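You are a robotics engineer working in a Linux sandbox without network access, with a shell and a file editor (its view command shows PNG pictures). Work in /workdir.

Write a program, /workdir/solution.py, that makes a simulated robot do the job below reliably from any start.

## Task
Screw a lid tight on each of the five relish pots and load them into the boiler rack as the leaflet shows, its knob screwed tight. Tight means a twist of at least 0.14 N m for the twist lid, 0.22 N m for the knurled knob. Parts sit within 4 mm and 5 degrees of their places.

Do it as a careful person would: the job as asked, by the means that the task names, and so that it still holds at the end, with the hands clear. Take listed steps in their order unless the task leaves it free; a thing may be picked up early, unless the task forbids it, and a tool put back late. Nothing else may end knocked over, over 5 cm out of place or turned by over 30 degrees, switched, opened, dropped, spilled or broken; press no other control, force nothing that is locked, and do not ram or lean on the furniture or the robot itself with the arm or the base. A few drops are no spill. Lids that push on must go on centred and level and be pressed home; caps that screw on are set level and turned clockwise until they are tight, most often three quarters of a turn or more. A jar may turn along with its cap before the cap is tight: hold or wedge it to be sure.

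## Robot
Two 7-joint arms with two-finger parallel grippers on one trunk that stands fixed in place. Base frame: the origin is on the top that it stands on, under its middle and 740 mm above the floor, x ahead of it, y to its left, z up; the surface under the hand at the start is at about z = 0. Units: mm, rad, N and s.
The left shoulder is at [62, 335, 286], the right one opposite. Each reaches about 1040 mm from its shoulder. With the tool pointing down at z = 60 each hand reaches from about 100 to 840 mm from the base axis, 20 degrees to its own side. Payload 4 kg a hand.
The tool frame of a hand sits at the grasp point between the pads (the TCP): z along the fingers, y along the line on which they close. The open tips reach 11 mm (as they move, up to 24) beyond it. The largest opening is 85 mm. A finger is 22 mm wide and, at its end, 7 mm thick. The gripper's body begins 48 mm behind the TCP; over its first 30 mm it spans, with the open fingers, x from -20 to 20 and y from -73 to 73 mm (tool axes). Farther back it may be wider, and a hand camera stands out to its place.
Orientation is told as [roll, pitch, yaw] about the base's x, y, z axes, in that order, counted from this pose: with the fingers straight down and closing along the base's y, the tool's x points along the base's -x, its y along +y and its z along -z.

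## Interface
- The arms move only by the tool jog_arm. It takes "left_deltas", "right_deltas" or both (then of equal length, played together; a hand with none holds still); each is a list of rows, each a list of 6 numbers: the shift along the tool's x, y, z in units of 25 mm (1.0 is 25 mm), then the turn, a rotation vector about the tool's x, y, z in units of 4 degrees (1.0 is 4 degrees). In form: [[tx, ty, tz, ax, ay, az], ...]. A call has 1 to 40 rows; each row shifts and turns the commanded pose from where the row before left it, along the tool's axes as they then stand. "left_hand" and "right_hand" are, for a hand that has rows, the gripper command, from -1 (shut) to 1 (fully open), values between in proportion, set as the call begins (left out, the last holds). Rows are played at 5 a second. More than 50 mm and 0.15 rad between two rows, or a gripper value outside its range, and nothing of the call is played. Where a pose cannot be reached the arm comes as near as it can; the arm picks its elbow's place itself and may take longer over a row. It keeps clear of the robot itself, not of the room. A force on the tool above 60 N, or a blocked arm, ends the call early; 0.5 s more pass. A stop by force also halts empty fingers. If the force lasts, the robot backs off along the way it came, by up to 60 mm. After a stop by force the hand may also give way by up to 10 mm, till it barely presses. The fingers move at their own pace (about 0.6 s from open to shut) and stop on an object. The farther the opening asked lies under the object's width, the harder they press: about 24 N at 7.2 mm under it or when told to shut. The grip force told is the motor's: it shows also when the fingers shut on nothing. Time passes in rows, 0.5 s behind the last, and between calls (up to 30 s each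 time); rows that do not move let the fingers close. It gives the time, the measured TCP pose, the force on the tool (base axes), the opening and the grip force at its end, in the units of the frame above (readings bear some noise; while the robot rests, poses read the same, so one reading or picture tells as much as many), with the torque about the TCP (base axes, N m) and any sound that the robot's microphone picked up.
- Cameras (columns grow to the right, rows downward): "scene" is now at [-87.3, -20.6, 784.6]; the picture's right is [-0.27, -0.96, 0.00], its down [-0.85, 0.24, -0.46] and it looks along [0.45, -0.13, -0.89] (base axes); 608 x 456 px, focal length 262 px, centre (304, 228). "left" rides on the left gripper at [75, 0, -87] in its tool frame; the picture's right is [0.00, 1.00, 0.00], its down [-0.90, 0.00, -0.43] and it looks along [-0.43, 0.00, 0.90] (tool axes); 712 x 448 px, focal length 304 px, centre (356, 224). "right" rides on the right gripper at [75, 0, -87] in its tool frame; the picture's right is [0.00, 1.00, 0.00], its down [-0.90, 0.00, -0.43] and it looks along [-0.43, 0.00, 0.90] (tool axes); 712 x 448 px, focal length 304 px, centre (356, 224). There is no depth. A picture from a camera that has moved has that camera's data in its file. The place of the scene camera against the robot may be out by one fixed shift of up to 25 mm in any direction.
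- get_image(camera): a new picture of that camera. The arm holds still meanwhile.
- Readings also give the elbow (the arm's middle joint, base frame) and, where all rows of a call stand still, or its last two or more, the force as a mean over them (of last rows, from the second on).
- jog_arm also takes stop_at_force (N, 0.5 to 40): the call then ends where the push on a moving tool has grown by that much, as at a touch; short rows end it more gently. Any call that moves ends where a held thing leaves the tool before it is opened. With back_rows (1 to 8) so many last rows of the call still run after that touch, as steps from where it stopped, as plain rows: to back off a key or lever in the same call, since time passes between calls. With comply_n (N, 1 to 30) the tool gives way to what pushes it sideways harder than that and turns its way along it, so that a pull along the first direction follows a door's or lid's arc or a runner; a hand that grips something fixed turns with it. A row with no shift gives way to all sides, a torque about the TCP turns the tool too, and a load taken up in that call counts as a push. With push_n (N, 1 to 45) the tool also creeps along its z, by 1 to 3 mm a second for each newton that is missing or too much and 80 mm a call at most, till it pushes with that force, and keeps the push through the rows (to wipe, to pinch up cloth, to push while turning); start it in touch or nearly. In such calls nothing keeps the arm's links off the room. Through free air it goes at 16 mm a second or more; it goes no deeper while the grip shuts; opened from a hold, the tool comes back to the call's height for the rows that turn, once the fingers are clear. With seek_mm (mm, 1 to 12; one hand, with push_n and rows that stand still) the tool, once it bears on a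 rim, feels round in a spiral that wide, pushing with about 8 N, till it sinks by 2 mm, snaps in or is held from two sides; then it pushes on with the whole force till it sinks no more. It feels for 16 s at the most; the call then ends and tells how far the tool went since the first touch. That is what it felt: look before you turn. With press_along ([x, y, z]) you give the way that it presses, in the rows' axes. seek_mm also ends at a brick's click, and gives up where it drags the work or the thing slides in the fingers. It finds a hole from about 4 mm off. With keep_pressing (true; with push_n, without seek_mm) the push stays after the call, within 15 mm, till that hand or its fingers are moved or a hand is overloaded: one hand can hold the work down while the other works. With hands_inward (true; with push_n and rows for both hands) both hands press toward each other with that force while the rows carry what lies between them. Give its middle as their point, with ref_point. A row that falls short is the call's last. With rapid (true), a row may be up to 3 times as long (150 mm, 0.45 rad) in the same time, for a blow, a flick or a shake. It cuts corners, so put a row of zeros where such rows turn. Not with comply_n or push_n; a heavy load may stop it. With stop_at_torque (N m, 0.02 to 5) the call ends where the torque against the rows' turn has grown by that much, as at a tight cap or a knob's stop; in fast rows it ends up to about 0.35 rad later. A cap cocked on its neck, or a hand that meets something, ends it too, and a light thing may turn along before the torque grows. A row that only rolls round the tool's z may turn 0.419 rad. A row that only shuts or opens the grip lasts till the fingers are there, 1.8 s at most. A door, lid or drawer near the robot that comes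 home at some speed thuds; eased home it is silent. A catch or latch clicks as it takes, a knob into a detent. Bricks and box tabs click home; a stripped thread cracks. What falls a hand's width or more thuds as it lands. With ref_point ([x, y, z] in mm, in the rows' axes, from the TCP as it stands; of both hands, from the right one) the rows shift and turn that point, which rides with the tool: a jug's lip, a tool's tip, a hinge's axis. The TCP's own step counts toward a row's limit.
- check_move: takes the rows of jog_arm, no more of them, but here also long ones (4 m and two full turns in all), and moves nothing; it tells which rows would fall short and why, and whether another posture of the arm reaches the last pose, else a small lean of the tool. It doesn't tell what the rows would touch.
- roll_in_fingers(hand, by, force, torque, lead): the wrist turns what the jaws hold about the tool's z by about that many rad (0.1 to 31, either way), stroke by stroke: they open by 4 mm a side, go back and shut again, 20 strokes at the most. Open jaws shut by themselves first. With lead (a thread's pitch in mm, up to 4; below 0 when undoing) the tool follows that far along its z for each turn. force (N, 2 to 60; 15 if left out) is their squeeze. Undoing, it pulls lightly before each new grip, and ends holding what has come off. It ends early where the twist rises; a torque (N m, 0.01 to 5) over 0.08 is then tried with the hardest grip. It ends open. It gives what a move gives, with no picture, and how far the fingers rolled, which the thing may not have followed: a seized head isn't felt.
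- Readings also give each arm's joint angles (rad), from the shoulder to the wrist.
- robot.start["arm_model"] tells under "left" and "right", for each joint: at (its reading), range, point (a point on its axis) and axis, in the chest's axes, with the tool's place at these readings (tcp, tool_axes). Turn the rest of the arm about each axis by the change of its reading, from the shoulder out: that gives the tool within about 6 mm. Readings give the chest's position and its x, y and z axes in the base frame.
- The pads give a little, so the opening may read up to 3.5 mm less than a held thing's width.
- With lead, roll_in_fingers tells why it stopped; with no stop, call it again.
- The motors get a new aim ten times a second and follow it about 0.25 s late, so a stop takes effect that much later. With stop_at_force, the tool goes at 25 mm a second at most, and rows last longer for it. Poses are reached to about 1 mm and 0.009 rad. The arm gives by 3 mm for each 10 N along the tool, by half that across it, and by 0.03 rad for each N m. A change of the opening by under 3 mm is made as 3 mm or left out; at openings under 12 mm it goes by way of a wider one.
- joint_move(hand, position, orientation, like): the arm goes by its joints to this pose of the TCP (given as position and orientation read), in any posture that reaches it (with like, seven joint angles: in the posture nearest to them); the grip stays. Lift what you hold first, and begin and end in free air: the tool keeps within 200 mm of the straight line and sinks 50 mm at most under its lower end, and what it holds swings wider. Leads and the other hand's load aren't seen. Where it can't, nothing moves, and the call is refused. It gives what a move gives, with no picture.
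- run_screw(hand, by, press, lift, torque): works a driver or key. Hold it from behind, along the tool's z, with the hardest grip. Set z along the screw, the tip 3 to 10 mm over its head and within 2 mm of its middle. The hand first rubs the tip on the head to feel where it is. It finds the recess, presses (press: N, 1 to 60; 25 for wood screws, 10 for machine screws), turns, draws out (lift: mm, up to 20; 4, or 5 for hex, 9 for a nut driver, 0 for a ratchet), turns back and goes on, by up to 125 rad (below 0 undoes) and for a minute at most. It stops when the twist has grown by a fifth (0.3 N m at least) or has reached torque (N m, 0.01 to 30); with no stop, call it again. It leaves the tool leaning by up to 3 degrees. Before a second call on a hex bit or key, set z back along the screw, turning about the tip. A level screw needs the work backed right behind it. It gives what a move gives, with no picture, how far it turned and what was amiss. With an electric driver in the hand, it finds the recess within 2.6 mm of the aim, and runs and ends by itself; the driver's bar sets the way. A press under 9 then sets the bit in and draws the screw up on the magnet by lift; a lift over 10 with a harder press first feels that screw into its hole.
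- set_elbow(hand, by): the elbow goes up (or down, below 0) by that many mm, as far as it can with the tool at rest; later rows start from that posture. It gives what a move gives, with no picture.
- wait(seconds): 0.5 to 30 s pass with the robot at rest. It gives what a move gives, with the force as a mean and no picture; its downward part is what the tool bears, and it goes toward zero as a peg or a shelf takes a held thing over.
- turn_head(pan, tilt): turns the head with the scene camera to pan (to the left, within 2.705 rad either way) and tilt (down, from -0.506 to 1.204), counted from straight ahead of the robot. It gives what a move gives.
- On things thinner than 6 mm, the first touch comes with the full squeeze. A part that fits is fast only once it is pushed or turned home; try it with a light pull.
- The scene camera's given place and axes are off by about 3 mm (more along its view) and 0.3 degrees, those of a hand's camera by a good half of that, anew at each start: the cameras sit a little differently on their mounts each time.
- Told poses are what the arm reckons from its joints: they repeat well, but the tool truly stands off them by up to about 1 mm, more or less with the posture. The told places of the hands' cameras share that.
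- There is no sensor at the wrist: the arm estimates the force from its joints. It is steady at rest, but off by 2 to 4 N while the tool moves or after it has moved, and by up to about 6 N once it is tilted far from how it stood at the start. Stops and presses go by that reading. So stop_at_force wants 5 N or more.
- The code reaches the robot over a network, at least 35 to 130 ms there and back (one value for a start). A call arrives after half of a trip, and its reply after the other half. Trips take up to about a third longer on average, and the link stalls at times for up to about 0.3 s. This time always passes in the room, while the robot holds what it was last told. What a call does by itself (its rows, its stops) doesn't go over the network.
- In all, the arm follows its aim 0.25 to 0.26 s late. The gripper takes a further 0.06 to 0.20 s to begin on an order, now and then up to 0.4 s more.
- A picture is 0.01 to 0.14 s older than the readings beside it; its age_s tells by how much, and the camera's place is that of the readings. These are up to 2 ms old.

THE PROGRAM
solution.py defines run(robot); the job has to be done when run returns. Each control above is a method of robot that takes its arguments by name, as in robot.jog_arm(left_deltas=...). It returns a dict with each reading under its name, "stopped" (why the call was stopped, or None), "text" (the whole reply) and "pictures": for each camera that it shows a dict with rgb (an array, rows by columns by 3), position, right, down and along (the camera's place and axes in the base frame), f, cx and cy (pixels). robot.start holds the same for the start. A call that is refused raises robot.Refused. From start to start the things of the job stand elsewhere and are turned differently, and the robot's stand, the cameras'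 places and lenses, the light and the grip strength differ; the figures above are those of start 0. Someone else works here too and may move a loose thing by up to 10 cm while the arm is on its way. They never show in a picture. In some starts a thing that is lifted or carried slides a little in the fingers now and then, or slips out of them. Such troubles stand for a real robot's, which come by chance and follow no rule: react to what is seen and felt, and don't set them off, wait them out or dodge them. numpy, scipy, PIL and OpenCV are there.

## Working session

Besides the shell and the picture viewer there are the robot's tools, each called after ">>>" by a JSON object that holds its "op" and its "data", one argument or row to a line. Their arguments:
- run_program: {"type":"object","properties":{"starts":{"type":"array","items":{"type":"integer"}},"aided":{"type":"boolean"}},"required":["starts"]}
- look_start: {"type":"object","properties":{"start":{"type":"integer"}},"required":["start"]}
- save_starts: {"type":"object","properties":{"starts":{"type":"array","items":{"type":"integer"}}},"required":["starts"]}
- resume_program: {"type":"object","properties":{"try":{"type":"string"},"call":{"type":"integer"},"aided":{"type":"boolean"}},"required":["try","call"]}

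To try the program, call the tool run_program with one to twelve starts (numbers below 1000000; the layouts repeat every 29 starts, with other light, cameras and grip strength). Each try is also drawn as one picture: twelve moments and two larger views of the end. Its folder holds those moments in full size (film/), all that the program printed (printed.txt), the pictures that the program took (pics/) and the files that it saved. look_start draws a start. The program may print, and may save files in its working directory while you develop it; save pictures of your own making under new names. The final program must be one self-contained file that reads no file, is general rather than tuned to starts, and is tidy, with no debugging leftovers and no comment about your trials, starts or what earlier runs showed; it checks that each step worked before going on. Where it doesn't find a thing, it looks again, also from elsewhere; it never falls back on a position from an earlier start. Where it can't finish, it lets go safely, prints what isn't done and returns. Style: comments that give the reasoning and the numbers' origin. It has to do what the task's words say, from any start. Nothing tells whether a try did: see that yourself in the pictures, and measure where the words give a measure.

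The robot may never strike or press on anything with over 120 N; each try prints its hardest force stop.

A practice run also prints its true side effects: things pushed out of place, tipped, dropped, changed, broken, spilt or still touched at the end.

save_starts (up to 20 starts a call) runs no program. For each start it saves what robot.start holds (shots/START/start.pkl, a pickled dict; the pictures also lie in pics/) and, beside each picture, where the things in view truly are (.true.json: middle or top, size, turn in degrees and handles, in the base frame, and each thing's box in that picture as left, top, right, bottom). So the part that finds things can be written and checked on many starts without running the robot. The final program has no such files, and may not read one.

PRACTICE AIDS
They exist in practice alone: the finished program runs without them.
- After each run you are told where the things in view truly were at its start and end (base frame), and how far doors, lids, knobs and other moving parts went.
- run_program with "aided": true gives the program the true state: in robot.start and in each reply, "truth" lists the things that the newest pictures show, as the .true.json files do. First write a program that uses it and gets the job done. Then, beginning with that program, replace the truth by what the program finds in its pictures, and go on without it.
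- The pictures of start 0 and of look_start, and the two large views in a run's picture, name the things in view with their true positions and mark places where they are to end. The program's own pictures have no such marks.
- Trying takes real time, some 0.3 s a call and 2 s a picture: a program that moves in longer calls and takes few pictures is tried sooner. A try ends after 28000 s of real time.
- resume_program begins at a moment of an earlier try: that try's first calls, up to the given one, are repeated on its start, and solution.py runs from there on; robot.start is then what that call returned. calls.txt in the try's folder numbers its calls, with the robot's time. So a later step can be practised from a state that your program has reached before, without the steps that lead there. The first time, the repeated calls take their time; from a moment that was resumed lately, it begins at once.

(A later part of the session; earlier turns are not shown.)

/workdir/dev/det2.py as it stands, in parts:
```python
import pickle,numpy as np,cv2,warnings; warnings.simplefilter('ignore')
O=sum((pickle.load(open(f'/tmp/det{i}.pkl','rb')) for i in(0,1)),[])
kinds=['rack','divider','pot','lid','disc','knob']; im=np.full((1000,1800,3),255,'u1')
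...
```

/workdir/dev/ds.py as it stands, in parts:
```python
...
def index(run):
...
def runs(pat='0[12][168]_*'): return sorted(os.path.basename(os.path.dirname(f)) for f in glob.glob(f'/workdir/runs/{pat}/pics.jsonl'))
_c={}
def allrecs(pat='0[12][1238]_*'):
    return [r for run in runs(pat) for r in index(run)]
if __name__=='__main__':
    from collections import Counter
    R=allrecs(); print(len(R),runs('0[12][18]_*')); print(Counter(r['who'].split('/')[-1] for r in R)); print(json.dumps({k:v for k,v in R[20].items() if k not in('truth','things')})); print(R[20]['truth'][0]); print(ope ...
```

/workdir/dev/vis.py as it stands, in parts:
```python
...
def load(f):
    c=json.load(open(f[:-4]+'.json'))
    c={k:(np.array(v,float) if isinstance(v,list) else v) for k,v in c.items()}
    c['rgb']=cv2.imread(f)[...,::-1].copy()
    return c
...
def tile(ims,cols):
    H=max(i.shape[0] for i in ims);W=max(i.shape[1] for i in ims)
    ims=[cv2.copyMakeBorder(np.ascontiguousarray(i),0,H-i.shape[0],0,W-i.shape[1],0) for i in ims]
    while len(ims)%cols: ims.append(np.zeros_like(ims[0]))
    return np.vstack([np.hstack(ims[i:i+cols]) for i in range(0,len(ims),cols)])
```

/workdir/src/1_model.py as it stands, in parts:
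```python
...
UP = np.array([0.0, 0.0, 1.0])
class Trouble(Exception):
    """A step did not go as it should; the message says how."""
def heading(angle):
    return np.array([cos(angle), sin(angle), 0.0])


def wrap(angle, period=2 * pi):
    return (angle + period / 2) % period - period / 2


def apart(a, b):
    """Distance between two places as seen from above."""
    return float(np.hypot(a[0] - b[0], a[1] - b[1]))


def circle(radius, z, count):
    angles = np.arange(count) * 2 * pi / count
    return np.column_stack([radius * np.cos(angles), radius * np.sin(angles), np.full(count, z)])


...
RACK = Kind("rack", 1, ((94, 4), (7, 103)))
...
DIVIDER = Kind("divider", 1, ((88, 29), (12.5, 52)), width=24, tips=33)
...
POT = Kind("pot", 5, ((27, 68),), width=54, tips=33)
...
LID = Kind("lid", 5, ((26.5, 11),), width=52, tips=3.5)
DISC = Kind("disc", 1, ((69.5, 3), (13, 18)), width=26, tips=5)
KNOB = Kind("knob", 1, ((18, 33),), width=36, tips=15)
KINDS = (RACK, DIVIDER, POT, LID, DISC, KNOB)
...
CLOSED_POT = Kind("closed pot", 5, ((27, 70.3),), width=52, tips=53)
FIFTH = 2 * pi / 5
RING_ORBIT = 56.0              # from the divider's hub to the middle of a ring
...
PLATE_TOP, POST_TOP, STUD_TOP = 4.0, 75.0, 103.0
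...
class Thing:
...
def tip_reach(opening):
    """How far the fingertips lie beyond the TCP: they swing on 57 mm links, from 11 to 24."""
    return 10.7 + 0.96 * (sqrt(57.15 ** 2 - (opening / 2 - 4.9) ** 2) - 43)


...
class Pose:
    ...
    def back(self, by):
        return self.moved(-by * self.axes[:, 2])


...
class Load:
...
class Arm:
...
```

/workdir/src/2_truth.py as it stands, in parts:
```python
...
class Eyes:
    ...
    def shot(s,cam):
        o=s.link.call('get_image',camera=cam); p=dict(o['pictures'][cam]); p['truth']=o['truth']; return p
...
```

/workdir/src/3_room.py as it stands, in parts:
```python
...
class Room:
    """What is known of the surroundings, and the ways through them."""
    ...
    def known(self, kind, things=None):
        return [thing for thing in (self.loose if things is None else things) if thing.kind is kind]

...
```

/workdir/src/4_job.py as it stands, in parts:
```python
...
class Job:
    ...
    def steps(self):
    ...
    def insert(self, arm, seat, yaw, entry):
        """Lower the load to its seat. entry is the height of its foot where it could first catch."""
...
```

View /workdir/v/a.png

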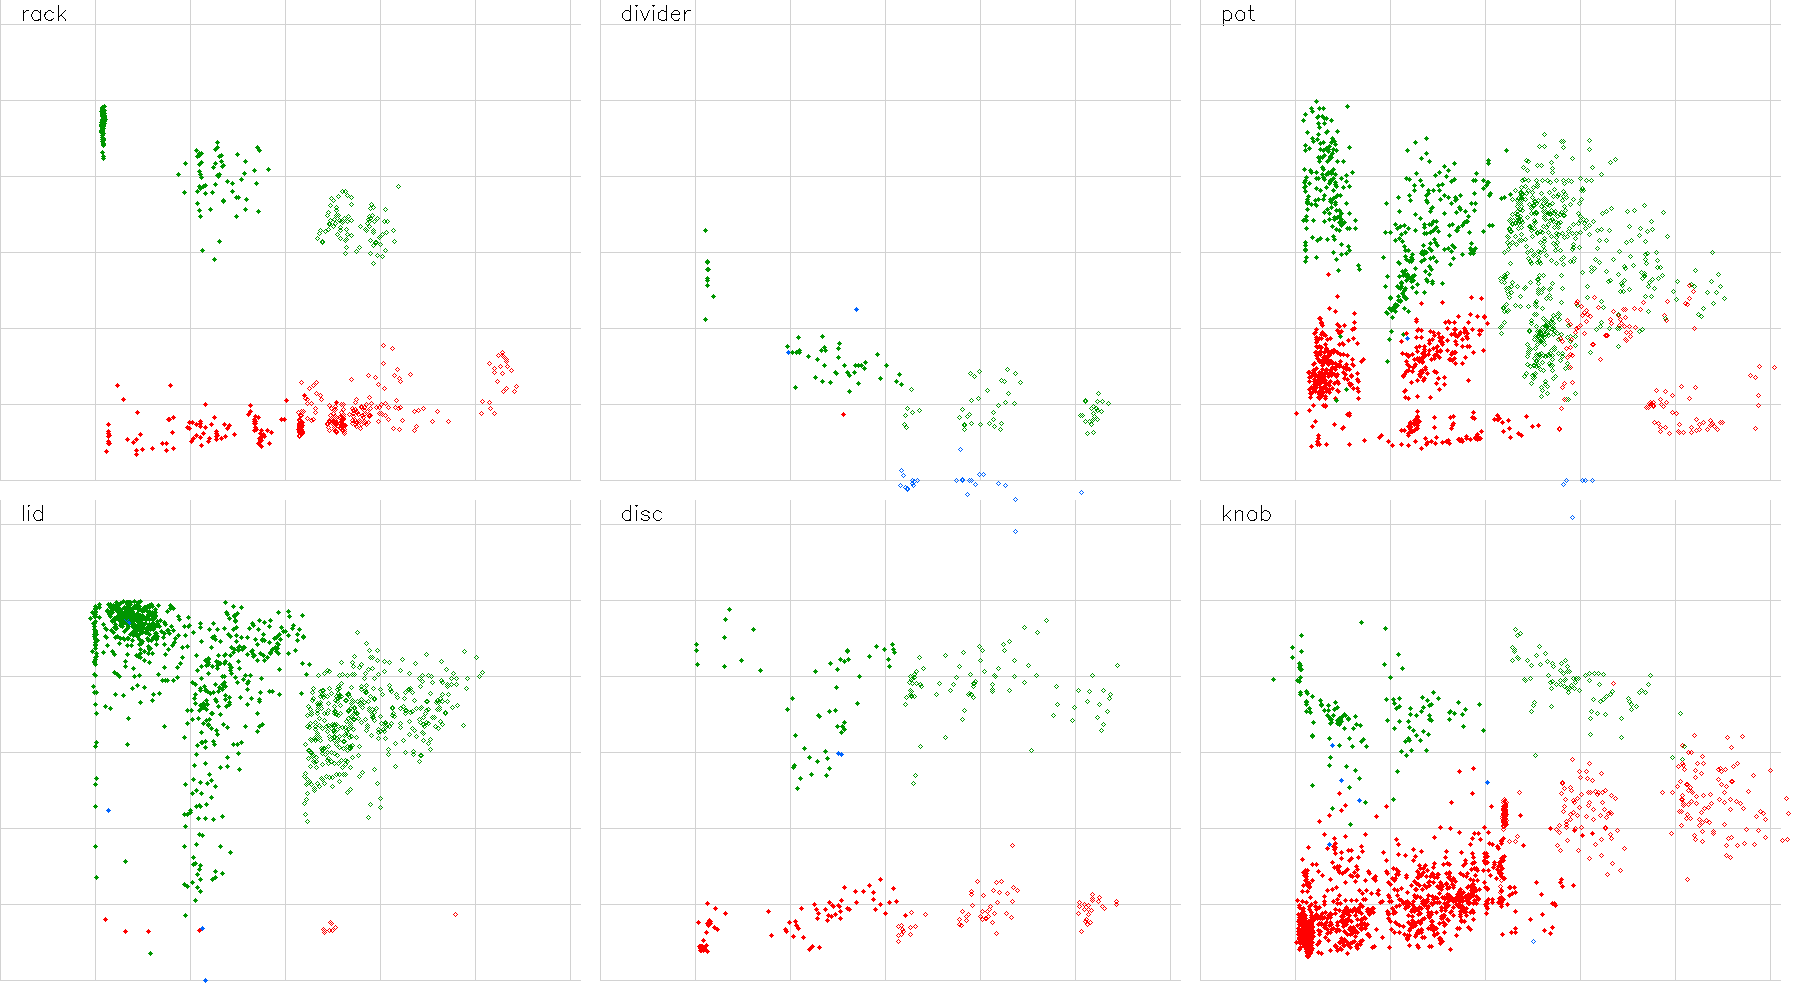

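```bash
cd /workdir; cat > dev/det3.py <<'E'
import pickle,numpy as np,cv2,warnings,sys,random; warnings.simplefilter('ignore')
sys.path.insert(0,'dev'); import vis
O=sum((pickle.load(open(f'/tmp/det{i}.pkl','rb')) for i in(0,1)),[])
for o in O: o['vis']=np.isfinite(o['q']).mean(); o['m']=np.nanmean(o['q'])
rows=[]; random.seed(0)
for cond in sys.argv[1:]:
    sel=[o for o in O if o['vis']>.55 and eval(cond,dict(o))]; print(cond,len(sel)); random.shuffle(sel); ims=[]
    for o in sel[:12]:
        im=cv2.imread(o['file']); h=max(18,{'divider':130,'rack':130,'disc':100}.get(o['kind'],65)*290/o['dist']); sc=75/h; u,v=o['px']
        im=cv2.warpAffine(im,np.array([[sc,0,75-sc*u],[0,sc,75-sc*v]]),(150,150),flags=cv2.INTER_CUBIC); cv2.putText(im,'%.2f %d'%(o['m'],o['dist']),(2,12),0,.45,(0,255,0)); cv2.circle(im,(75,75),1,(0,255,0),-1); ims.append(im)
    rows+=ims+[np.zeros((150,150,3),'u1')]*(12-len(ims))
cv2.imwrite('v/a.png',vis.tile(rows,12))
E
python dev/det3.py "kind=='lid' and tp and m<.4" "kind=='lid' and not tp" "kind=='knob' and tp==False and m>.38 and w!='from_head'" "kind=='knob' and tp==False and m>.5 and w=='from_head'" "kind=='knob' and tp!=False and m<.56" "kind=='pot' and tp==False and m>.4" "kind=='pot' and tp and m<.42 and w!='from_head'" "kind=='divider' and not tp"
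```

```text
kind=='lid' and tp and m<.4 28
kind=='lid' and not tp 18
kind=='knob' and tp==False and m>.38 and w!='from_head' 26
kind=='knob' and tp==False and m>.5 and w=='from_head' 52
kind=='knob' and tp!=False and m<.56 14
kind=='pot' and tp==False and m>.4 76
kind=='pot' and tp and m<.42 and w!='from_head' 7
kind=='divider' and not tp 27
```

View /workdir/v/a.png

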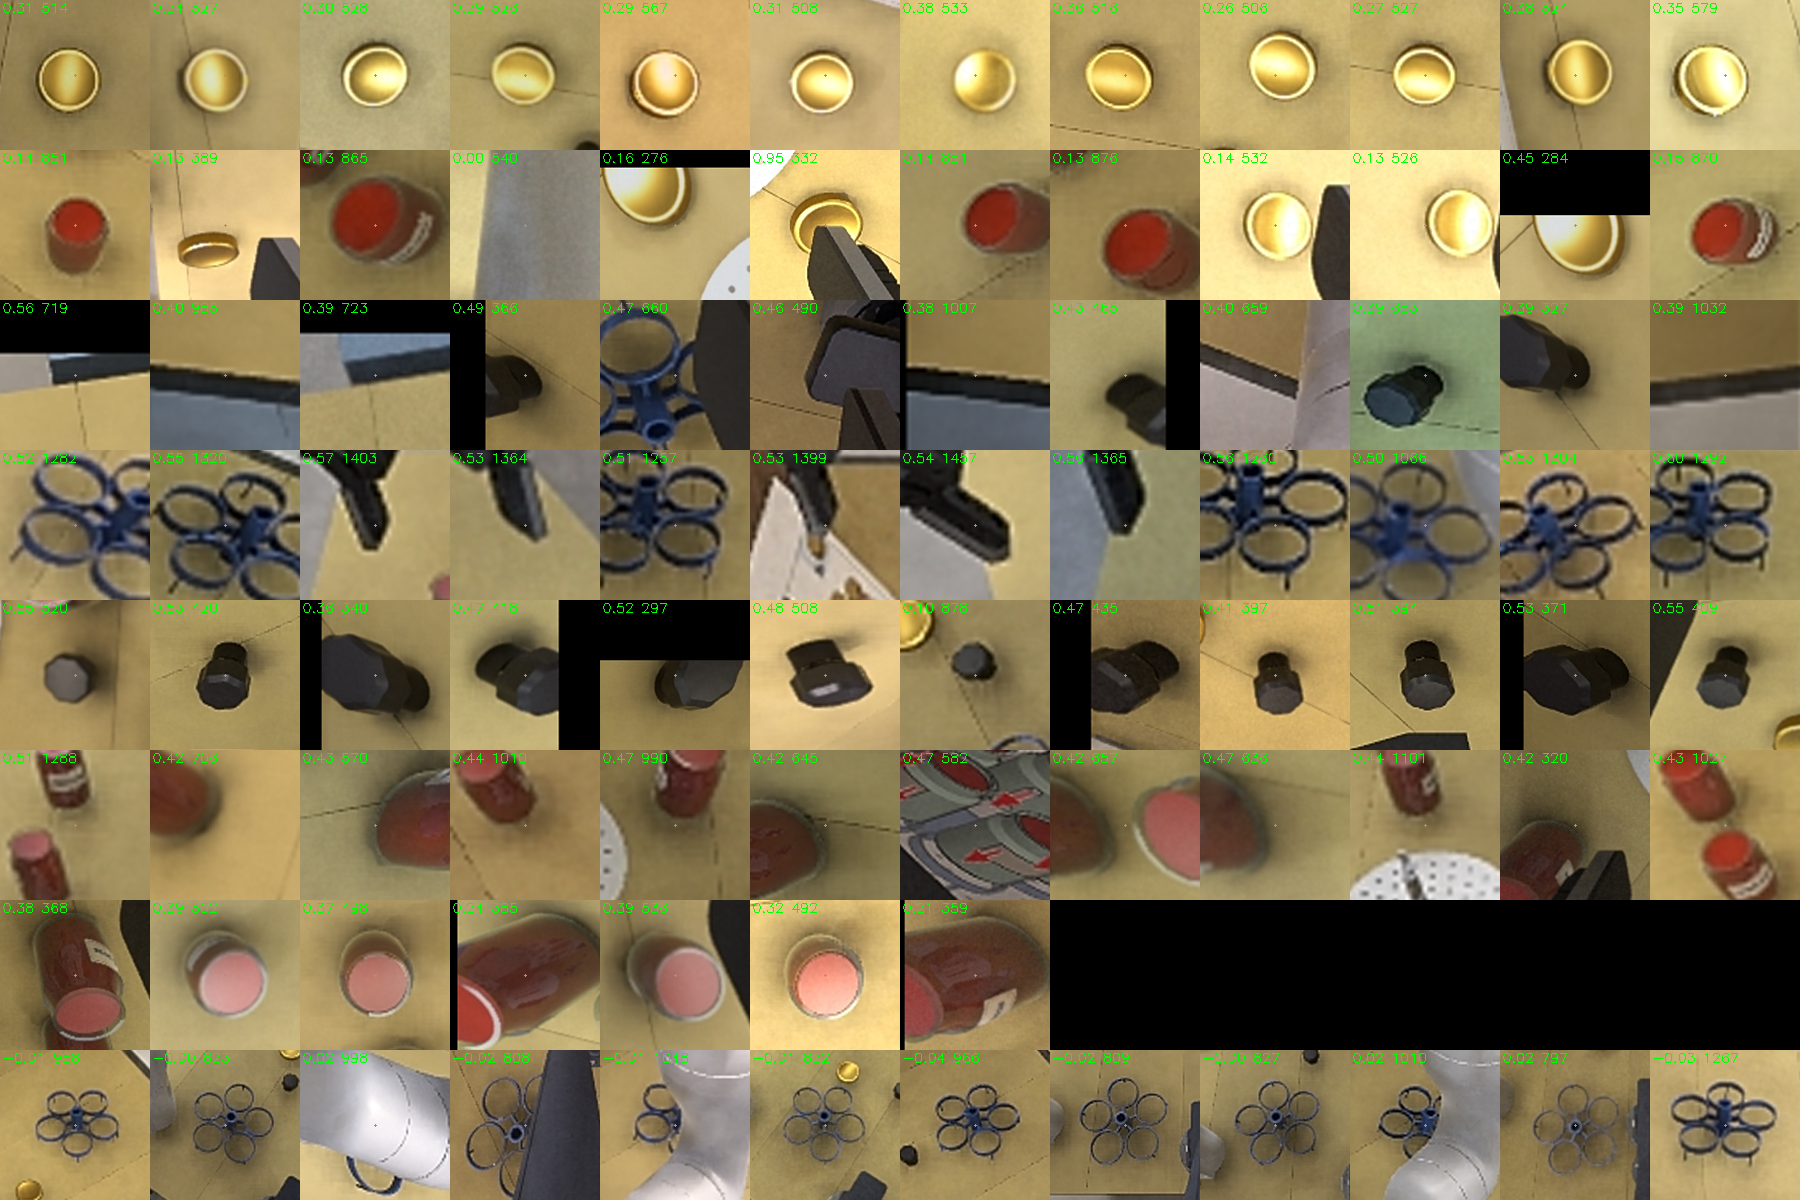

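```bash
cd /workdir; cat > src/2_eyes.py <<'E'


# ---------------------------------------------------------------------------- outlines

@dataclass(frozen=True, eq=False)
class Rim:
    """Points along an upright wall that has this colour on its inside.

    Points and outward normals are complex numbers, x + iy, in the thing's own frame. Where the
    wall faces the camera its outline is its bottom edge, elsewhere its top edge.
    """
    colour: str
    points: np.ndarray
    normals: np.ndarray
    bottom: object
    top: object
    depth: float = 20.0   # how far inside the wall the colour is sure


def round_rim(colour, radius, bottom, top, count, middles=(0,), depth=20.0):
    """The rim of a cylinder; a radius below zero stands for a bore."""
    spokes = np.exp(2j * pi * np.arange(count) / count)
    points = np.concatenate([middle + abs(radius) * spokes for middle in middles])
    return Rim(colour, points, np.tile(np.sign(radius) * spokes, len(middles)), bottom, top, depth)


def ring_rims(middles, count):
    return [round_rim("blue", radius, 19, 29, count, middles, depth=1.0) for radius in (30.5, -28.5)]


# For each kind its rims, and the least mean contrast that tells it from a chance likeness. Radii
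# and heights are those at which the colours' edges show in close pictures. The relish is seen
# through the pot's mouth: the glass bounds it on the near side, its own level on the far side.
OUTLINES = {
    RACK: ([round_rim("grey", 94, 0, 4, 90)], 0.45),
    DISC: ([round_rim("blue", 67.5, 1.5, 2.7, 60)], 0.45),
    DIVIDER: (ring_rims(RING_ORBIT * np.exp(1j * FIFTH * np.arange(5)), 12), 0.12),
    POT: ([round_rim("relish", 21.1, 68, 63, 36)], 0.3),
    LID: ([round_rim("gold", 25.8, -0.7, 9, 36)], 0.3),
    KNOB: ([round_rim("black", 17, 27, 28.5, 32)], 0.45),
    CLOSED_POT: ([round_rim("gold", 25.8, 58.6, 68.3, 36)], 0.3),
}
# The rack's holes lie on four circles, each with a hole in each of the five straight rows.
HOLES = np.vstack([circle(radius, PLATE_TOP, count) for radius, count in ((30, 10), (46, 15), (62, 20), (78, 25))])

# The ways in which a place (x, y, z, angle) may be free, each scaled to shift an outline by a mm.
SLIDES, RISES, TURNS = [[1, 0, 0, 0], [0, 1, 0, 0]], [[0, 0, 1, 0]], [[0, 0, 0, 1 / RING_ORBIT]]


def hull(thing, margin=3.0):
    """Points whose hull encloses the thing; of a post or hub only as much as of the part under it."""
    radius, top = thing.kind.solids[0]
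    return thing.foot + np.vstack([circle(radius + margin, z, 20) for z in (0, top + margin)])


def finger_hulls(opening):
    """The pads and the links behind them, in tool axes, as the hand camera shows them."""
    tip, face = tip_reach(opening), opening / 2
    pad = (face - 1, tip + 1), (face + 8, tip + 1), (face + 16, tip - 6), (face - 1, tip - 40), (face + 16, tip - 40)
    link = (face - 4, tip - 36), (face + 33, tip - 44), (4, -56), (face + 36, -75), (4, -75)
    return [np.array([(x, side * y, z) for x in (-half, half) for y, z in corners])
            for corners, half in ((pad, 12), (link, 20)) for side in (1, -1)]


class Leaflet:
    """The leaflet on its stand: a wedge, given by the middle of its lower edge and the way it leans."""
    HALF_WIDTH, DEPTH, HEIGHT, LEAN = 210.0, 193.0, 265.0, radians(30)

    def __init__(self, front, angle):
        self.front, self.back, self.along = front, heading(angle), heading(angle + pi / 2)

    @classmethod
    def rims(cls):
        """Its lower edge, and the lower half of its sides, which have the table behind them."""
        across, up = np.linspace(-1, 1, 12) * (cls.HALF_WIDTH - 15), np.linspace(15, 140, 6)
        sides = [Rim("paper", up * np.tan(cls.LEAN) + side * cls.HALF_WIDTH, np.full(6, side), up, up)
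                 for side in (1j, -1j)]
        return [Rim("paper", 1j * across, np.full(12, -1 + 0j), 0, 0), *sides]

    def hull(self):
        profile = (-3, 0), (self.DEPTH, 0), (self.HEIGHT * np.tan(self.LEAN), self.HEIGHT + 5)
        return np.array([self.front + side * (self.HALF_WIDTH + 5) * self.along + back * self.back + z * UP
                         for side in (1, -1) for back, z in profile])

    def distance(self, points):
        offsets = points - self.front
        behind, beside = offsets @ self.back, np.abs(offsets @ self.along) - self.HALF_WIDTH
        across = np.maximum(behind - self.DEPTH, offsets[:, 2] * sin(self.LEAN) - behind * cos(self.LEAN))
        outside = np.where((beside > 0) & (across > 0), np.hypot(beside, across), np.maximum(beside, across))
        return np.maximum(outside, offsets[:, 2] - self.HEIGHT)


class Table:
    """The table's top, which lies square to the robot."""

    def __init__(self, low, high):
        self.low, self.high = low, high
        self.edges = [(heading(0), high[0]), (heading(pi / 2), high[1]),
                      (heading(pi), -low[0]), (heading(-pi / 2), -low[1])]

    def grid(self, step, margin):
        axes = [np.arange(low + margin, high - margin, step) for low, high in zip(self.low, self.high)]
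        return np.stack(np.meshgrid(*axes, 0.0, indexing="ij"), axis=-1).reshape(-1, 3)


# ---------------------------------------------------------------------------- pictures

def ramp(values, low, high):
    return np.clip((values - low) / (high - low), 0, 1)


def lattice(counts):
    return np.array(list(product(*(range(-count, count + 1) for count in counts))), float)


class Picture:
    """A picture with its geometry, and maps of how much each pixel looks like each material."""

    def __init__(self, shot, tints):
        """tints counts the yellowish tints in all of this camera's pictures; this one is added."""
        self.position = np.array(shot["position"], float)
        self.axes = np.array([shot["right"], shot["down"], shot["along"]], float)
        self.focal, self.centre = shot["f"], np.array([shot["cx"], shot["cy"]]) - 0.5
        # The ratios of red and blue to green do not change with the light's strength, and a
        # camera's cast only shifts their logarithms. The table has the commonest yellowish tint.
        red, green, blue = cv2.split(np.log(cv2.GaussianBlur(np.float32(shot["rgb"]), (0, 0), 0.7) + 4))
        red, blue, lit = red - green, blue - green, green > np.log(50)
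        counts, reds, blues = np.histogram2d(red[lit], blue[lit], tints.shape, ((-0.27, 0.33), (-0.63, -0.23)))
        tints += counts
        row, column = np.unravel_index(cv2.GaussianBlur(tints, (0, 0), 1.5).argmax(), tints.shape)
        # Blue, grey, the table and gold lie near one line of tints, at a yellow of -0.9, 0, 1 and 2.
        # Red tells how far off that line a pixel is, and light how much brighter than the table.
        self.yellow = 1 + (float(blues[column:column + 2].mean()) - blue) / 0.4
        self.red = (red - float(reds[row:row + 2].mean())) / 0.4 - 0.25 * (self.yellow - 1)
        table = green[lit & (np.hypot(self.yellow - 1, self.red) < 0.2)]
        self.light = green - np.median(table if len(table) > 500 else green)
        self.hidden = np.zeros(green.shape, np.uint8)
        self.maps = {}

    def paint(self, colour):
        yellow, red, light = self.yellow, self.red, self.light
        match colour:
            case "table":
                return ramp(np.hypot(yellow - 1, 2 * red), 0.6, 0.3) * ramp(light, -1.0, -0.7)
            case "paper":
                return 1 - self.paint("table")
            case "gold":   # its highlights are paler, but brighter than the table
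                return np.maximum(ramp(yellow, 1.1, 1.9), ramp(light, 0.15, 0.35) * ramp(yellow, 0.4, 0.8))
            case "relish":   # from pale pink in a highlight to deep red
                return 1.3 * np.sqrt(ramp(red, 0.1, 2.4))
            case "blue":
                return ramp(yellow + red, 0.9, -1.2)
            case "grey":
                return ramp(yellow, 0.95, 0.05) * ramp(yellow, -0.7, -0.3) * ramp(red, 0.5, 0.2)
            case "black":   # its top is a dull grey, its sides mirror the table darkly
                return ramp(0.6 * (1 - yellow) - light, 0.4, 1.4) * ramp(yellow, -0.7, -0.3) * ramp(red, 0.5, 0.2)
            case "light":
                return light

    def project(self, points):
        seen = (points - self.position) @ self.axes.T
        return np.clip(self.centre + self.focal * seen[..., :2] / np.maximum(seen[..., 2:], 1), -30000, 30000)

    def without(self, hulls):
        """The same picture, less what these hulls cover."""
        picture = copy(self)
        picture.hidden, picture.maps = self.hidden.copy(), {}
        for points in hulls:
            if ((points - self.position) @ self.axes[2]).max() > 1:
                cv2.fillConvexPoly(picture.hidden, cv2.convexHull(np.int32(self.project(points))), 1)
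        return picture

    def sample(self, colour, points):
        """The colour's strength at rows of points; NaN where they are hidden or out of view."""
        if colour not in self.maps:
            self.maps[colour] = np.float32(np.where(self.hidden, np.nan, self.paint(colour)))
        pixels = np.float32(self.project(points))
        return np.vstack([cv2.remap(self.maps[colour], part, None, cv2.INTER_LINEAR, borderValue=np.nan)
                          for part in np.array_split(pixels, len(pixels) // 30000 + 1)])

    def contrast(self, rims, places, gap):
        """How much more colour there is just inside the rims than outside, for places (x, y, z, angle)."""
        middles, turns = places[:, :1] + 1j * places[:, 1:2], np.exp(1j * places[:, 3:])
        # An edge is smeared over a pixel or so to each side.
        gap = np.maximum(gap, 1.2 * np.linalg.norm(places[:, :3] - self.position, axis=1, keepdims=True) / self.focal)
        parts = []
        for rim in rims:
            points, normals = middles + rim.points * turns, rim.normals * turns
            facing = ((complex(*self.position[:2]) - points) * normals.conj()).real > 0
            z = places[:, 2:3] + np.where(facing, rim.bottom, rim.top)
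            inside, outside = (self.sample(rim.colour, np.dstack([xy.real, xy.imag, z]))
                               for xy in (points - np.minimum(gap, rim.depth) * normals, points + gap * normals))
            parts.append(inside - outside)
        return np.hstack(parts)

    def shows(self, kind, place, in_view=0.55):
        """Whether this share of the outline is in view there, and stands out well enough."""
        rims, least = OUTLINES[kind]
        contrast = self.contrast(rims, place[None], 1.5)
        return np.isfinite(contrast).mean() >= in_view and np.nanmean(contrast) > least

    def bare(self, thing):
        """Whether mostly the table shows where the thing's body or hub would be."""
        radius, top = thing.kind.solids[-1]
        body = thing.foot + np.array([circle(0.7 * radius, z, 6) for z in np.linspace(0, top, 4)])
        return np.nan_to_num(self.sample("table", body)).mean() > 0.55


def fit(pictures, rims, places, step, moves):
    """The place where the rims show best: the best of these, refined along the moves in ever finer steps."""
    while True:
        scores = sum(np.nansum(picture.contrast(rims, places, 0.75 * step), axis=1) for picture in pictures)
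        best, step = places[scores.argmax()], step / 2
        if step < 0.1:
            return best
        places = best + step * lattice([2] * len(moves)) @ moves


def fit_near(picture, thing, reach, moves=SLIDES):
    """The place where the thing shows best, within that reach of where it is thought to be."""
    step, moves = min(4.0, reach / 2), moves + TURNS * (thing.kind is DIVIDER)
    counts = [int(np.ceil(reach / step))] * 2 + [int(min(reach / step, 9))] * (len(moves) - 2)
    return fit([picture], OUTLINES[thing.kind][0], [*thing.foot, thing.angle] + step * lattice(counts) @ moves,
               step, moves)


def sightings(picture, table, kinds):
    """The things on the table that the picture shows. What one covers cannot be taken for another."""
    found, grid = [], table.grid(5, margin=15)
    for kind in kinds:
        rims, least = OUTLINES[kind]
        radius, top = kind.solids[-1]
        coloured = np.nan_to_num(picture.sample(rims[0].colour, grid[:, None] + circle(0.7 * radius, top, 3)))
        angles = np.radians(np.arange(0, 72, 4)) if kind is DIVIDER else [0.0]
        places = np.array([(*foot, angle) for foot in grid[coloured.max(axis=1) > 0.5] for angle in angles])
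        if not len(places):
            continue
        scores = np.nan_to_num(picture.contrast(rims, places, 4.0)).mean(axis=1)
        for _ in range(kind.count + 5):
            if scores.max() < least / 2.5:
                break
            first = places[scores.argmax()]
            scores[np.hypot(*(places - first)[:, :2].T) < 1.7 * kind.radius] = 0
            place = fit_near(picture, Thing(kind, first[:3], first[3]), 4)
            thing = Thing(kind, place[:3], place[3], blur=np.linalg.norm(place[:3] - picture.position) / 100)
            if picture.shows(kind, place) and not picture.bare(thing):
                found.append(thing)
                picture = picture.without([hull(thing, margin=-3.0)])
    return found


class Eyes:
    """Takes the pictures, and keeps the room's list of things in line with them."""

    def __init__(self, link, room):
        self.link, self.room = link, room
        self.tints = defaultdict(lambda: np.zeros((60, 40)))
        self.shifts = defaultdict(lambda: np.zeros(3))   # each camera's true place less the told one

    def take(self, camera):
        picture = Picture(self.link.call("get_image", camera=camera)["pictures"][camera], self.tints[camera])
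        return picture.without([self.room.leaflet.hull()] if self.room.leaflet else [])

    def from_head(self, pan):
        self.link.call("turn_head", pan=pan, tilt=1.15)
        picture = self.take("scene")
        picture.position += self.shifts["scene"]
        # The black fingertips would pass for the knob.
        box = np.array(list(product((-45, 45), (-95, 95), (-130, 40))))
        return picture.without([arm.at + box @ arm.axes.T for arm in self.room.arms])

    def from_hand(self, arm):
        picture = self.take(arm.name)
        picture.position += self.shifts[arm.name] @ picture.axes
        picture.hidden[-25:] = 1   # the palm
        return picture.without([arm.at + points @ arm.axes.T for points in finger_hulls(arm.width)])

    # ------------------------------------------------------------------ the first survey

    def map_room(self, from_head, from_hands):
        """Find the table, the leaflet and the things, and how far the head camera's told place is out."""
        for _ in range(2):
            self.room.table = self.find_table(from_head + from_hands)
            self.room.leaflet = self.find_leaflet(from_head + from_hands)
            far, near = ([picture.without([self.room.leaflet.hull()]) for picture in pictures]
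                         for pictures in (from_head, from_hands))
            if not self.shifts["scene"].any():
                self.shifts["scene"] = self.head_shift(far, near)
                for picture in from_head:
                    picture.position += self.shifts["scene"]
        for picture in far + near:
            self.update(picture)

    @staticmethod
    def find_table(pictures):
        """The largest yellow patch; its neighbours are of other colours."""
        xs, ys = np.arange(-700, 1500, 10.0), np.arange(-1200, 1200, 10.0)
        plane = np.stack(np.meshgrid(xs, ys, 0.0, indexing="ij"), axis=-1)[:, :, 0]
        yellow = np.any([picture.sample("table", plane) > 0.7 for picture in pictures], axis=0)
        count, patches, sizes, _ = cv2.connectedComponentsWithStats(
            cv2.morphologyEx(np.uint8(yellow), cv2.MORPH_OPEN, np.ones((5, 5))))
        if count < 2:
            raise Trouble("no table in sight")
        top = patches == 1 + sizes[1:, cv2.CC_STAT_AREA].argmax()
        xs, ys = (axis[lengths > 0.25 * lengths.max()] for axis, lengths in ((xs, top.sum(1)), (ys, top.sum(0))))
        return Table((xs[0], ys[0]), (xs[-1], ys[-1]))

    def find_leaflet(self, pictures):
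        table = self.room.table
        places = np.array([(*foot, angle) for foot in table.grid(24, 60) for angle in np.arange(54) * 2 * pi / 54])
        # Its stand is on the table too, which rules out the table's own edges.
        backs = places[:, :2] + Leaflet.DEPTH * np.column_stack([np.cos(places[:, 3]), np.sin(places[:, 3])])
        places = places[((backs > table.low) & (backs < table.high)).all(axis=1)]
        place = fit(pictures, Leaflet.rims(), places, 24, SLIDES + [[0, 0, 0, 1 / Leaflet.HALF_WIDTH]])
        return Leaflet(place[:3], place[3])

    def head_shift(self, from_head, from_hands):
        """The shift that brings the things in the head's pictures onto those in the hands' pictures."""
        sure = [thing for picture in from_hands for thing in sightings(picture, self.room.table, FOUND_IN_ORDER)]
        slopes, misses = [], []
        for picture in from_head:
            for thing in sightings(picture, self.room.table, FOUND_IN_ORDER):
                ray = thing.foot + UP * thing.kind.solids[0][1] - picture.position
                for twin in sure:
                    if twin.kind is thing.kind and apart(twin.foot, thing.foot) < 50:
                        slopes += [[1, 0, -ray[0] / ray[2]], [0, 1, -ray[1] / ray[2]]]
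                        misses += list((twin.foot - thing.foot)[:2])
        slopes = np.reshape(slopes, (-1, 3))
        return least_squares(lambda shift: [*(slopes @ shift - misses), *(shift / 8)], np.zeros(3),
                             loss="soft_l1", f_scale=3).x

    def calibrate(self, arm, pictures, rack):
        """The rack stands at one place on the table, so where it seems to be tells the camera's error."""
        seeming = [fit_near(picture, rack, 8, SLIDES + RISES)[:3] for picture in pictures]
        slopes = [np.hstack([np.eye(3)[:, :2], -picture.axes.T]) for picture in pictures]
        x, y, *shift = np.linalg.lstsq(np.vstack(slopes), np.hstack(seeming), rcond=None)[0]
        rack.foot = np.array([x, y, 0.0])
        self.shifts[arm.name] += shift

    # ------------------------------------------------------------------ keeping track

    def update(self, picture):
        """Add what is newly in sight, move what has been moved, and forget what is gone."""
        room = self.room
        picture = picture.without(map(hull, room.loaded))
        seen = sightings(picture, room.table, [kind for kind in FOUND_IN_ORDER if kind is not RACK or not room.loaded])
        room.loose = [thing for thing in room.loose if thing.kind is RACK or not picture.bare(thing)
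                      or any(new.kind is thing.kind and apart(new.foot, thing.foot) < thing.kind.radius for new in seen)]
        for new in seen:
            old = min(room.known(new.kind), key=lambda old: apart(old.foot, new.foot), default=None)
            if not old or (new.kind is not RACK and apart(old.foot, new.foot) > 1.7 * new.kind.radius):
                room.loose.append(new)
            elif new.blur < old.blur or apart(old.foot, new.foot) > new.blur + old.blur:
                old.foot, old.angle, old.blur = new.foot, new.angle, new.blur

    @staticmethod
    def measure(picture, thing, reach=8.0, in_view=0.55):
        """Fit the thing's place anew, within that reach; False if it does not show there."""
        place = fit_near(picture, thing, reach)
        if not picture.shows(thing.kind, place, in_view):
            return False
        thing.foot, thing.angle, thing.blur = place[:3], place[3], 1.0
        return True


FOUND_IN_ORDER = (RACK, DISC, DIVIDER, POT, LID, KNOB)
E
python - <<'E'
s=open('/workdir/src/1_model.py').read()
s=s.replace("from collections import Counter\n","from collections import Counter, defaultdict\nfrom copy import copy\n")
open('/workdir/src/1_model.py','w').write(s)
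E
cat > dev/ev.py <<'E'
"""common for evaluation: replays logged pictures through Eyes"""
import sys,types,re,time,warnings; sys.path.insert(0,'/workdir/dev')
from ds import *; import vis
S=types.ModuleType('S'); sys.modules['S']=S
exec(''.join(open('/workdir/src/'+f).read() for f in ['1_model.py','2_eyes.py','3_room.py']),S.__dict__)
from S import *
from scipy.spatial.transform import Rotation
NAMES={'boiler rack':RACK,'ring divider':DIVIDER,'relish pot':POT,'twist lid':LID,'clamp disc':DISC,'knurled knob':KNOB}
BYNAME={k.name:k for k in (*KINDS,CLOSED_POT)}
def true_things(truth):
    out=[]
    for t in truth:
        if t['name'] in NAMES:
            k=NAMES[t['name']]; foot=np.array([*t['centre'][:2],t['foot_top_z'][0]],float); a=radians(t['yaw'])
            if k is DIVIDER: a-=pi/2; foot-=6.3*heading(a)
            out.append(Thing(k,foot,a)); out[-1].tilt=t['tilt']
    return out
def axes_of(r): return Rotation.from_euler('xyz',r['read']['orientation']).as_matrix()@np.diag([-1.,1,-1])
class Replay:
    def __init__(s,run):
        s.R=index(run); s.readings={}
        for h,sd in(('left',1),('right',-1)):
            az=-sd*radians(10); s.readings.update({h+'_position':[60+380*cos(az),330*sd+380*sin(az),400],h+'_orientation':[0,0,wrap(az+pi)],h+'_grip_width':85,h+'_joint angles':[0]*7})
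        s.arms=[Arm(s,'left'),Arm(s,'right')]; s.room=Room(s.arms); s.eyes=Eyes(s,s.room)
    def call(s,name,**k):
        if name=='get_image': c=picture(s.r); s.rgb=c['rgb']; return dict(pictures={k['camera']:c})
    def pic(s,r):
        s.r=r
        if r['cam']=='scene': p=s.eyes.from_head(0)
        else:
            for k,v in r['read'].items(): s.readings[r['cam']+'_'+k]=v
            s.arm=arm=s.arms[r['cam']=='right']; arm.aim_at,arm.aim_axes=arm.at,arm.axes
            for a in s.arms: a.load=None
            if r['load']: l=r['load']; arm.load=Load(Thing(BYNAME[l['kind']],np.zeros(3)),np.array(l['offset']),l['lean'],l['angle'])
            p=s.eyes.from_hand(arm)
        p.rgb=s.rgb; return p
    def survey(s):
        P=[s.pic(r) for r in s.R[:7]]; s.eyes.map_room(P[:3],P[3:]); return P
    def calib(s):
        for arm in s.arms:
            rs=[r for r in s.R if r['cam']==arm.name and r['who'].endswith('true_up')][-2:]
            for r in s.R:
                if r['cam']==arm.name and r['who'].endswith('begin'): s.pic(r)
            if len(rs)==2:
                t=[t for t in true_things(rs[0]['truth']) if t.kind is RACK][0]; s.eyes.calibrate(arm,[s.pic(r) for r in rs],t)
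    def all_truth(s,n=12):
        th={}
        for r in s.R[:n]:
            for t in true_things(r['truth']): th[t.kind.name,tuple(t.foot.round())]=t
        return list(th.values())
    def true_leaflet(s):
        leaf=[t for r in s.R[:7] for t in r['truth'] if t['name']=='leaflet' and np.hypot(*t['centre'][:2])<750 and t['centre'][0]>300][0]
        a=radians(leaf['yaw'])+pi/2; return Leaflet(np.array([*leaf['centre'][:2],0])-96*heading(a),a)
E
cat > dev/sur.py <<'E'
import sys; sys.path.insert(0,'dev')
from ev import *
np.set_printoptions(precision=0,suppress=True)
for run in runs(sys.argv[2] if len(sys.argv)>2 else '0[12][1238]_*')[int(sys.argv[1])::2]:
    X=Replay(run); t0=time.time(); X.survey(); dt=time.time()-t0; L=X.true_leaflet(); l=X.room.leaflet; T=X.room.table; tt=X.all_truth(11)
    d=l.front-L.front; miss=[];err=[]
    for t in tt:
        e=min([apart(t.foot,o.foot) for o in X.room.known(t.kind)]+[999])
        if e>20: miss.append(f'{t.kind.name}{t.foot[:2]}')
        else: err.append(e)
    extra=[f'{o.kind.name}{o.foot[:2]}' for o in X.room.loose if min([apart(t.foot,o.foot) for t in tt if t.kind is o.kind]+[999])>20]
    print(run[4:],'%.0fs'%dt,'T',np.subtract(T.high,T.low),'leaf %.0f %.0f %.1f'%(d@L.back,d@L.along,np.degrees(np.arcsin(l.back@L.along))+180*(l.back@L.back<0)),'sh',X.eyes.shifts['scene'],'err %.0f'%max(err),'MISS' if miss else '',*miss,'EXTRA' if extra else '',*extra,flush=True)
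E
time (python dev/sur.py 0 > /tmp/o1 & python dev/sur.py 1 >/tmp/o2; wait); cat /tmp/o1 /tmp/o2
```

```text
start10 12s T [1210.  870.] leaf -2 -1 -0.2 sh [-2.  7. -6.] err 6  
start15 12s T [ 880. 1220.] leaf -2 -3 -0.5 sh [-9. -4. -9.] err 4  EXTRA knob[74. 14.]
start0 11s T [ 880. 1210.] leaf -2 -2 0.2 sh [ -3.   8. -14.] err 7  
start2 16s T [1200.  880.] leaf -3 -2 0.5 sh [  2.  -4. -22.] err 5  EXTRA knob[152. 126.] knob[77. 14.]
start23 15s T [1200.  880.] leaf -2 3 -0.0 sh [ -3.   2. -20.] err 4  EXTRA knob[79. 21.] knob[ 79. -12.]
start5 12s T [ 880. 1210.] leaf -1 -2 0.3 sh [  3.  12. -13.] err 6 MISS pot[245. 246.] EXTRA pot[255. 219.] pot[279. 180.]
start30 12s T [ 870. 1200.] leaf -1 -2 -0.2 sh [  3.   7. -16.] err 7 MISS pot[223. 601.] 
start33 13s T [1220.  870.] leaf 2 2 0.4 sh [-16.   1. -16.] err 7  EXTRA knob[72. 17.]
start36 12s T [ 880. 1200.] leaf -1 -0 -0.1 sh [ -4.   3. -25.] err 6  
start41 11s T [ 880. 1210.] leaf -1 -1 -0.7 sh [  3.  -3. -13.] err 4  
start43 17s T [1210.  860.] leaf -2 -2 -0.4 sh [  6.   7. -11.] err 5 MISS pot[453. 251.] EXTRA pot[464. 232.] knob[78.  7.] pot[475. 194.]
start47 12s T [ 870. 1200.] leaf 0 2 -0.9 sh [ -0.  -8. -12.] err 5  EXTRA knob[ 78. -11.]
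start50 12s T [1210.  870.] leaf 1 -3 0.1 sh [ -7.  -2. -12.] err 10  
start53 12s T [1210.  870.] leaf -4 -2 -0.4 sh [ -5.   4. -19.] err 5  EXTRA knob[80. -9.]
start55 12s T [ 870. 1200.] leaf -1 -0 -0.1 sh [ -8.   4. -16.] err 3 MISS pot[171. 542.] EXTRA knob[ 436. -232.] knob[ 444. -184.] knob[75. 19.]
start11 12s T [ 870. 1210.] leaf -3 -4 0.2 sh [ -9.  -3. -12.] err 4 MISS divider[ 138. -535.] EXTRA knob[ 75. -13.] pot[221. 233.]
start27 12s T [ 880. 1200.] leaf 0 -0 0.4 sh [ -2.   5. -10.] err 4  
start16 13s T [1210.  870.] leaf 4 -4 -0.4 sh [  2.  -3. -11.] err 9  EXTRA lid[-112. -370.]
start20 18s T [1220.  880.] leaf -5 1 -0.1 sh [-7. 12. -8.] err 7  EXTRA knob[81. 12.]
start27 12s T [ 880. 1200.] leaf 0 -0 0.4 sh [ -2.   5. -10.] err 4  
start8 11s T [ 880. 1210.] leaf -2 2 -0.0 sh [ -4.  -7. -17.] err 5  EXTRA knob[74. 15.] knob[ 73. -15.] pot[410. 180.]
start32 13s T [1200.  870.] leaf 2 -1 -0.3 sh [ -2.   7. -11.] err 5 MISS pot[ 418. -291.] EXTRA pot[ 440. -282.] knob[78. 19.]bash:  5436 Killed                     python dev/sur.py 1 > /tmp/o2

real	3m13.901s
user	4m22.215s
sys	0m35.723s
```

```bash
cd /workdir; cat > dev/sur2.py <<'E'
import sys; sys.path.insert(0,'dev')
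from ev import *
ims=[]
for run in sys.argv[1:]:
    X=Replay(run); P=X.survey(); tt=X.all_truth(11)
    for p in P:
        for o in sightings(p.without([X.room.leaflet.hull()]),X.room.table,FOUND_IN_ORDER):
            e=min([apart(t.foot,o.foot) for t in tt if t.kind is o.kind]+[999])
            if e>15 and not(o.kind is KNOB and o.foot[0]<90):
                u,v=p.project(o.foot+UP*o.kind.height/2); dist=np.linalg.norm(o.foot-p.position); sc=150/(110*p.focal/dist); M=np.array([[sc,0,150-sc*u],[0,sc,150-sc*v]])
                col=[]
                for src in(p.rgb[...,::-1].copy(),cv2.cvtColor(np.uint8(np.clip(np.where(p.hidden,.3,p.paint(OUTLINES[o.kind][0][0].colour)),0,1)*255),cv2.COLOR_GRAY2BGR)):
                    im=cv2.warpAffine(src,M,(300,300),flags=cv2.INTER_CUBIC)
                    for x,y in p.project(hull(o,-6))@M[:,:2].T+M[:,2]: cv2.circle(im,(int(x),int(y)),1,(0,255,0),-1)
                    col.append(im)
                cv2.putText(col[0],'%s %s %.2f %d'%(run[9:],o.kind.name,np.nanmean(p.contrast(OUTLINES[o.kind][0],np.array([[*o.foot,o.angle]]),1.5)),dist),(2,14),0,.5,(0,255,0)); ims.append(np.vstack(col))
cv2.imwrite('v/a.png',vis.tile(ims[:18],6))
E
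python - <<'E'
s=open('/workdir/src/2_eyes.py').read()
s=s.replace('''        scores = sum(np.nansum(picture.contrast(rims, places, 0.75 * step), axis=1) for picture in pictures)
        best, step = places[scores.argmax()], step / 2
''','''        best, step = places[sum(picture.scores(rims, places, 0.75 * step) for picture in pictures).argmax()], step / 2
''')
s=s.replace('''    def shows(self''','''    def scores(self, rims, places, gap):
        """The mean contrast for each place, with what is hidden counted as none."""
        return np.concatenate([np.nan_to_num(self.contrast(rims, part, gap)).mean(axis=1)
                               for part in np.array_split(places, len(places) // 1000 + 1)])

    def shows(self''')
s=s.replace("scores = np.nan_to_num(picture.contrast(rims, places, 4.0)).mean(axis=1)","scores = picture.scores(rims, places, 4.0)")
open('/workdir/src/2_eyes.py','w').write(s)
E
time python dev/sur2.py 021_start5 022_start43 018_start11 021_start8 022_start32 023_start55 021_start16
```

```text
real	1m30.389s
user	1m25.228s
sys	0m3.480s
```

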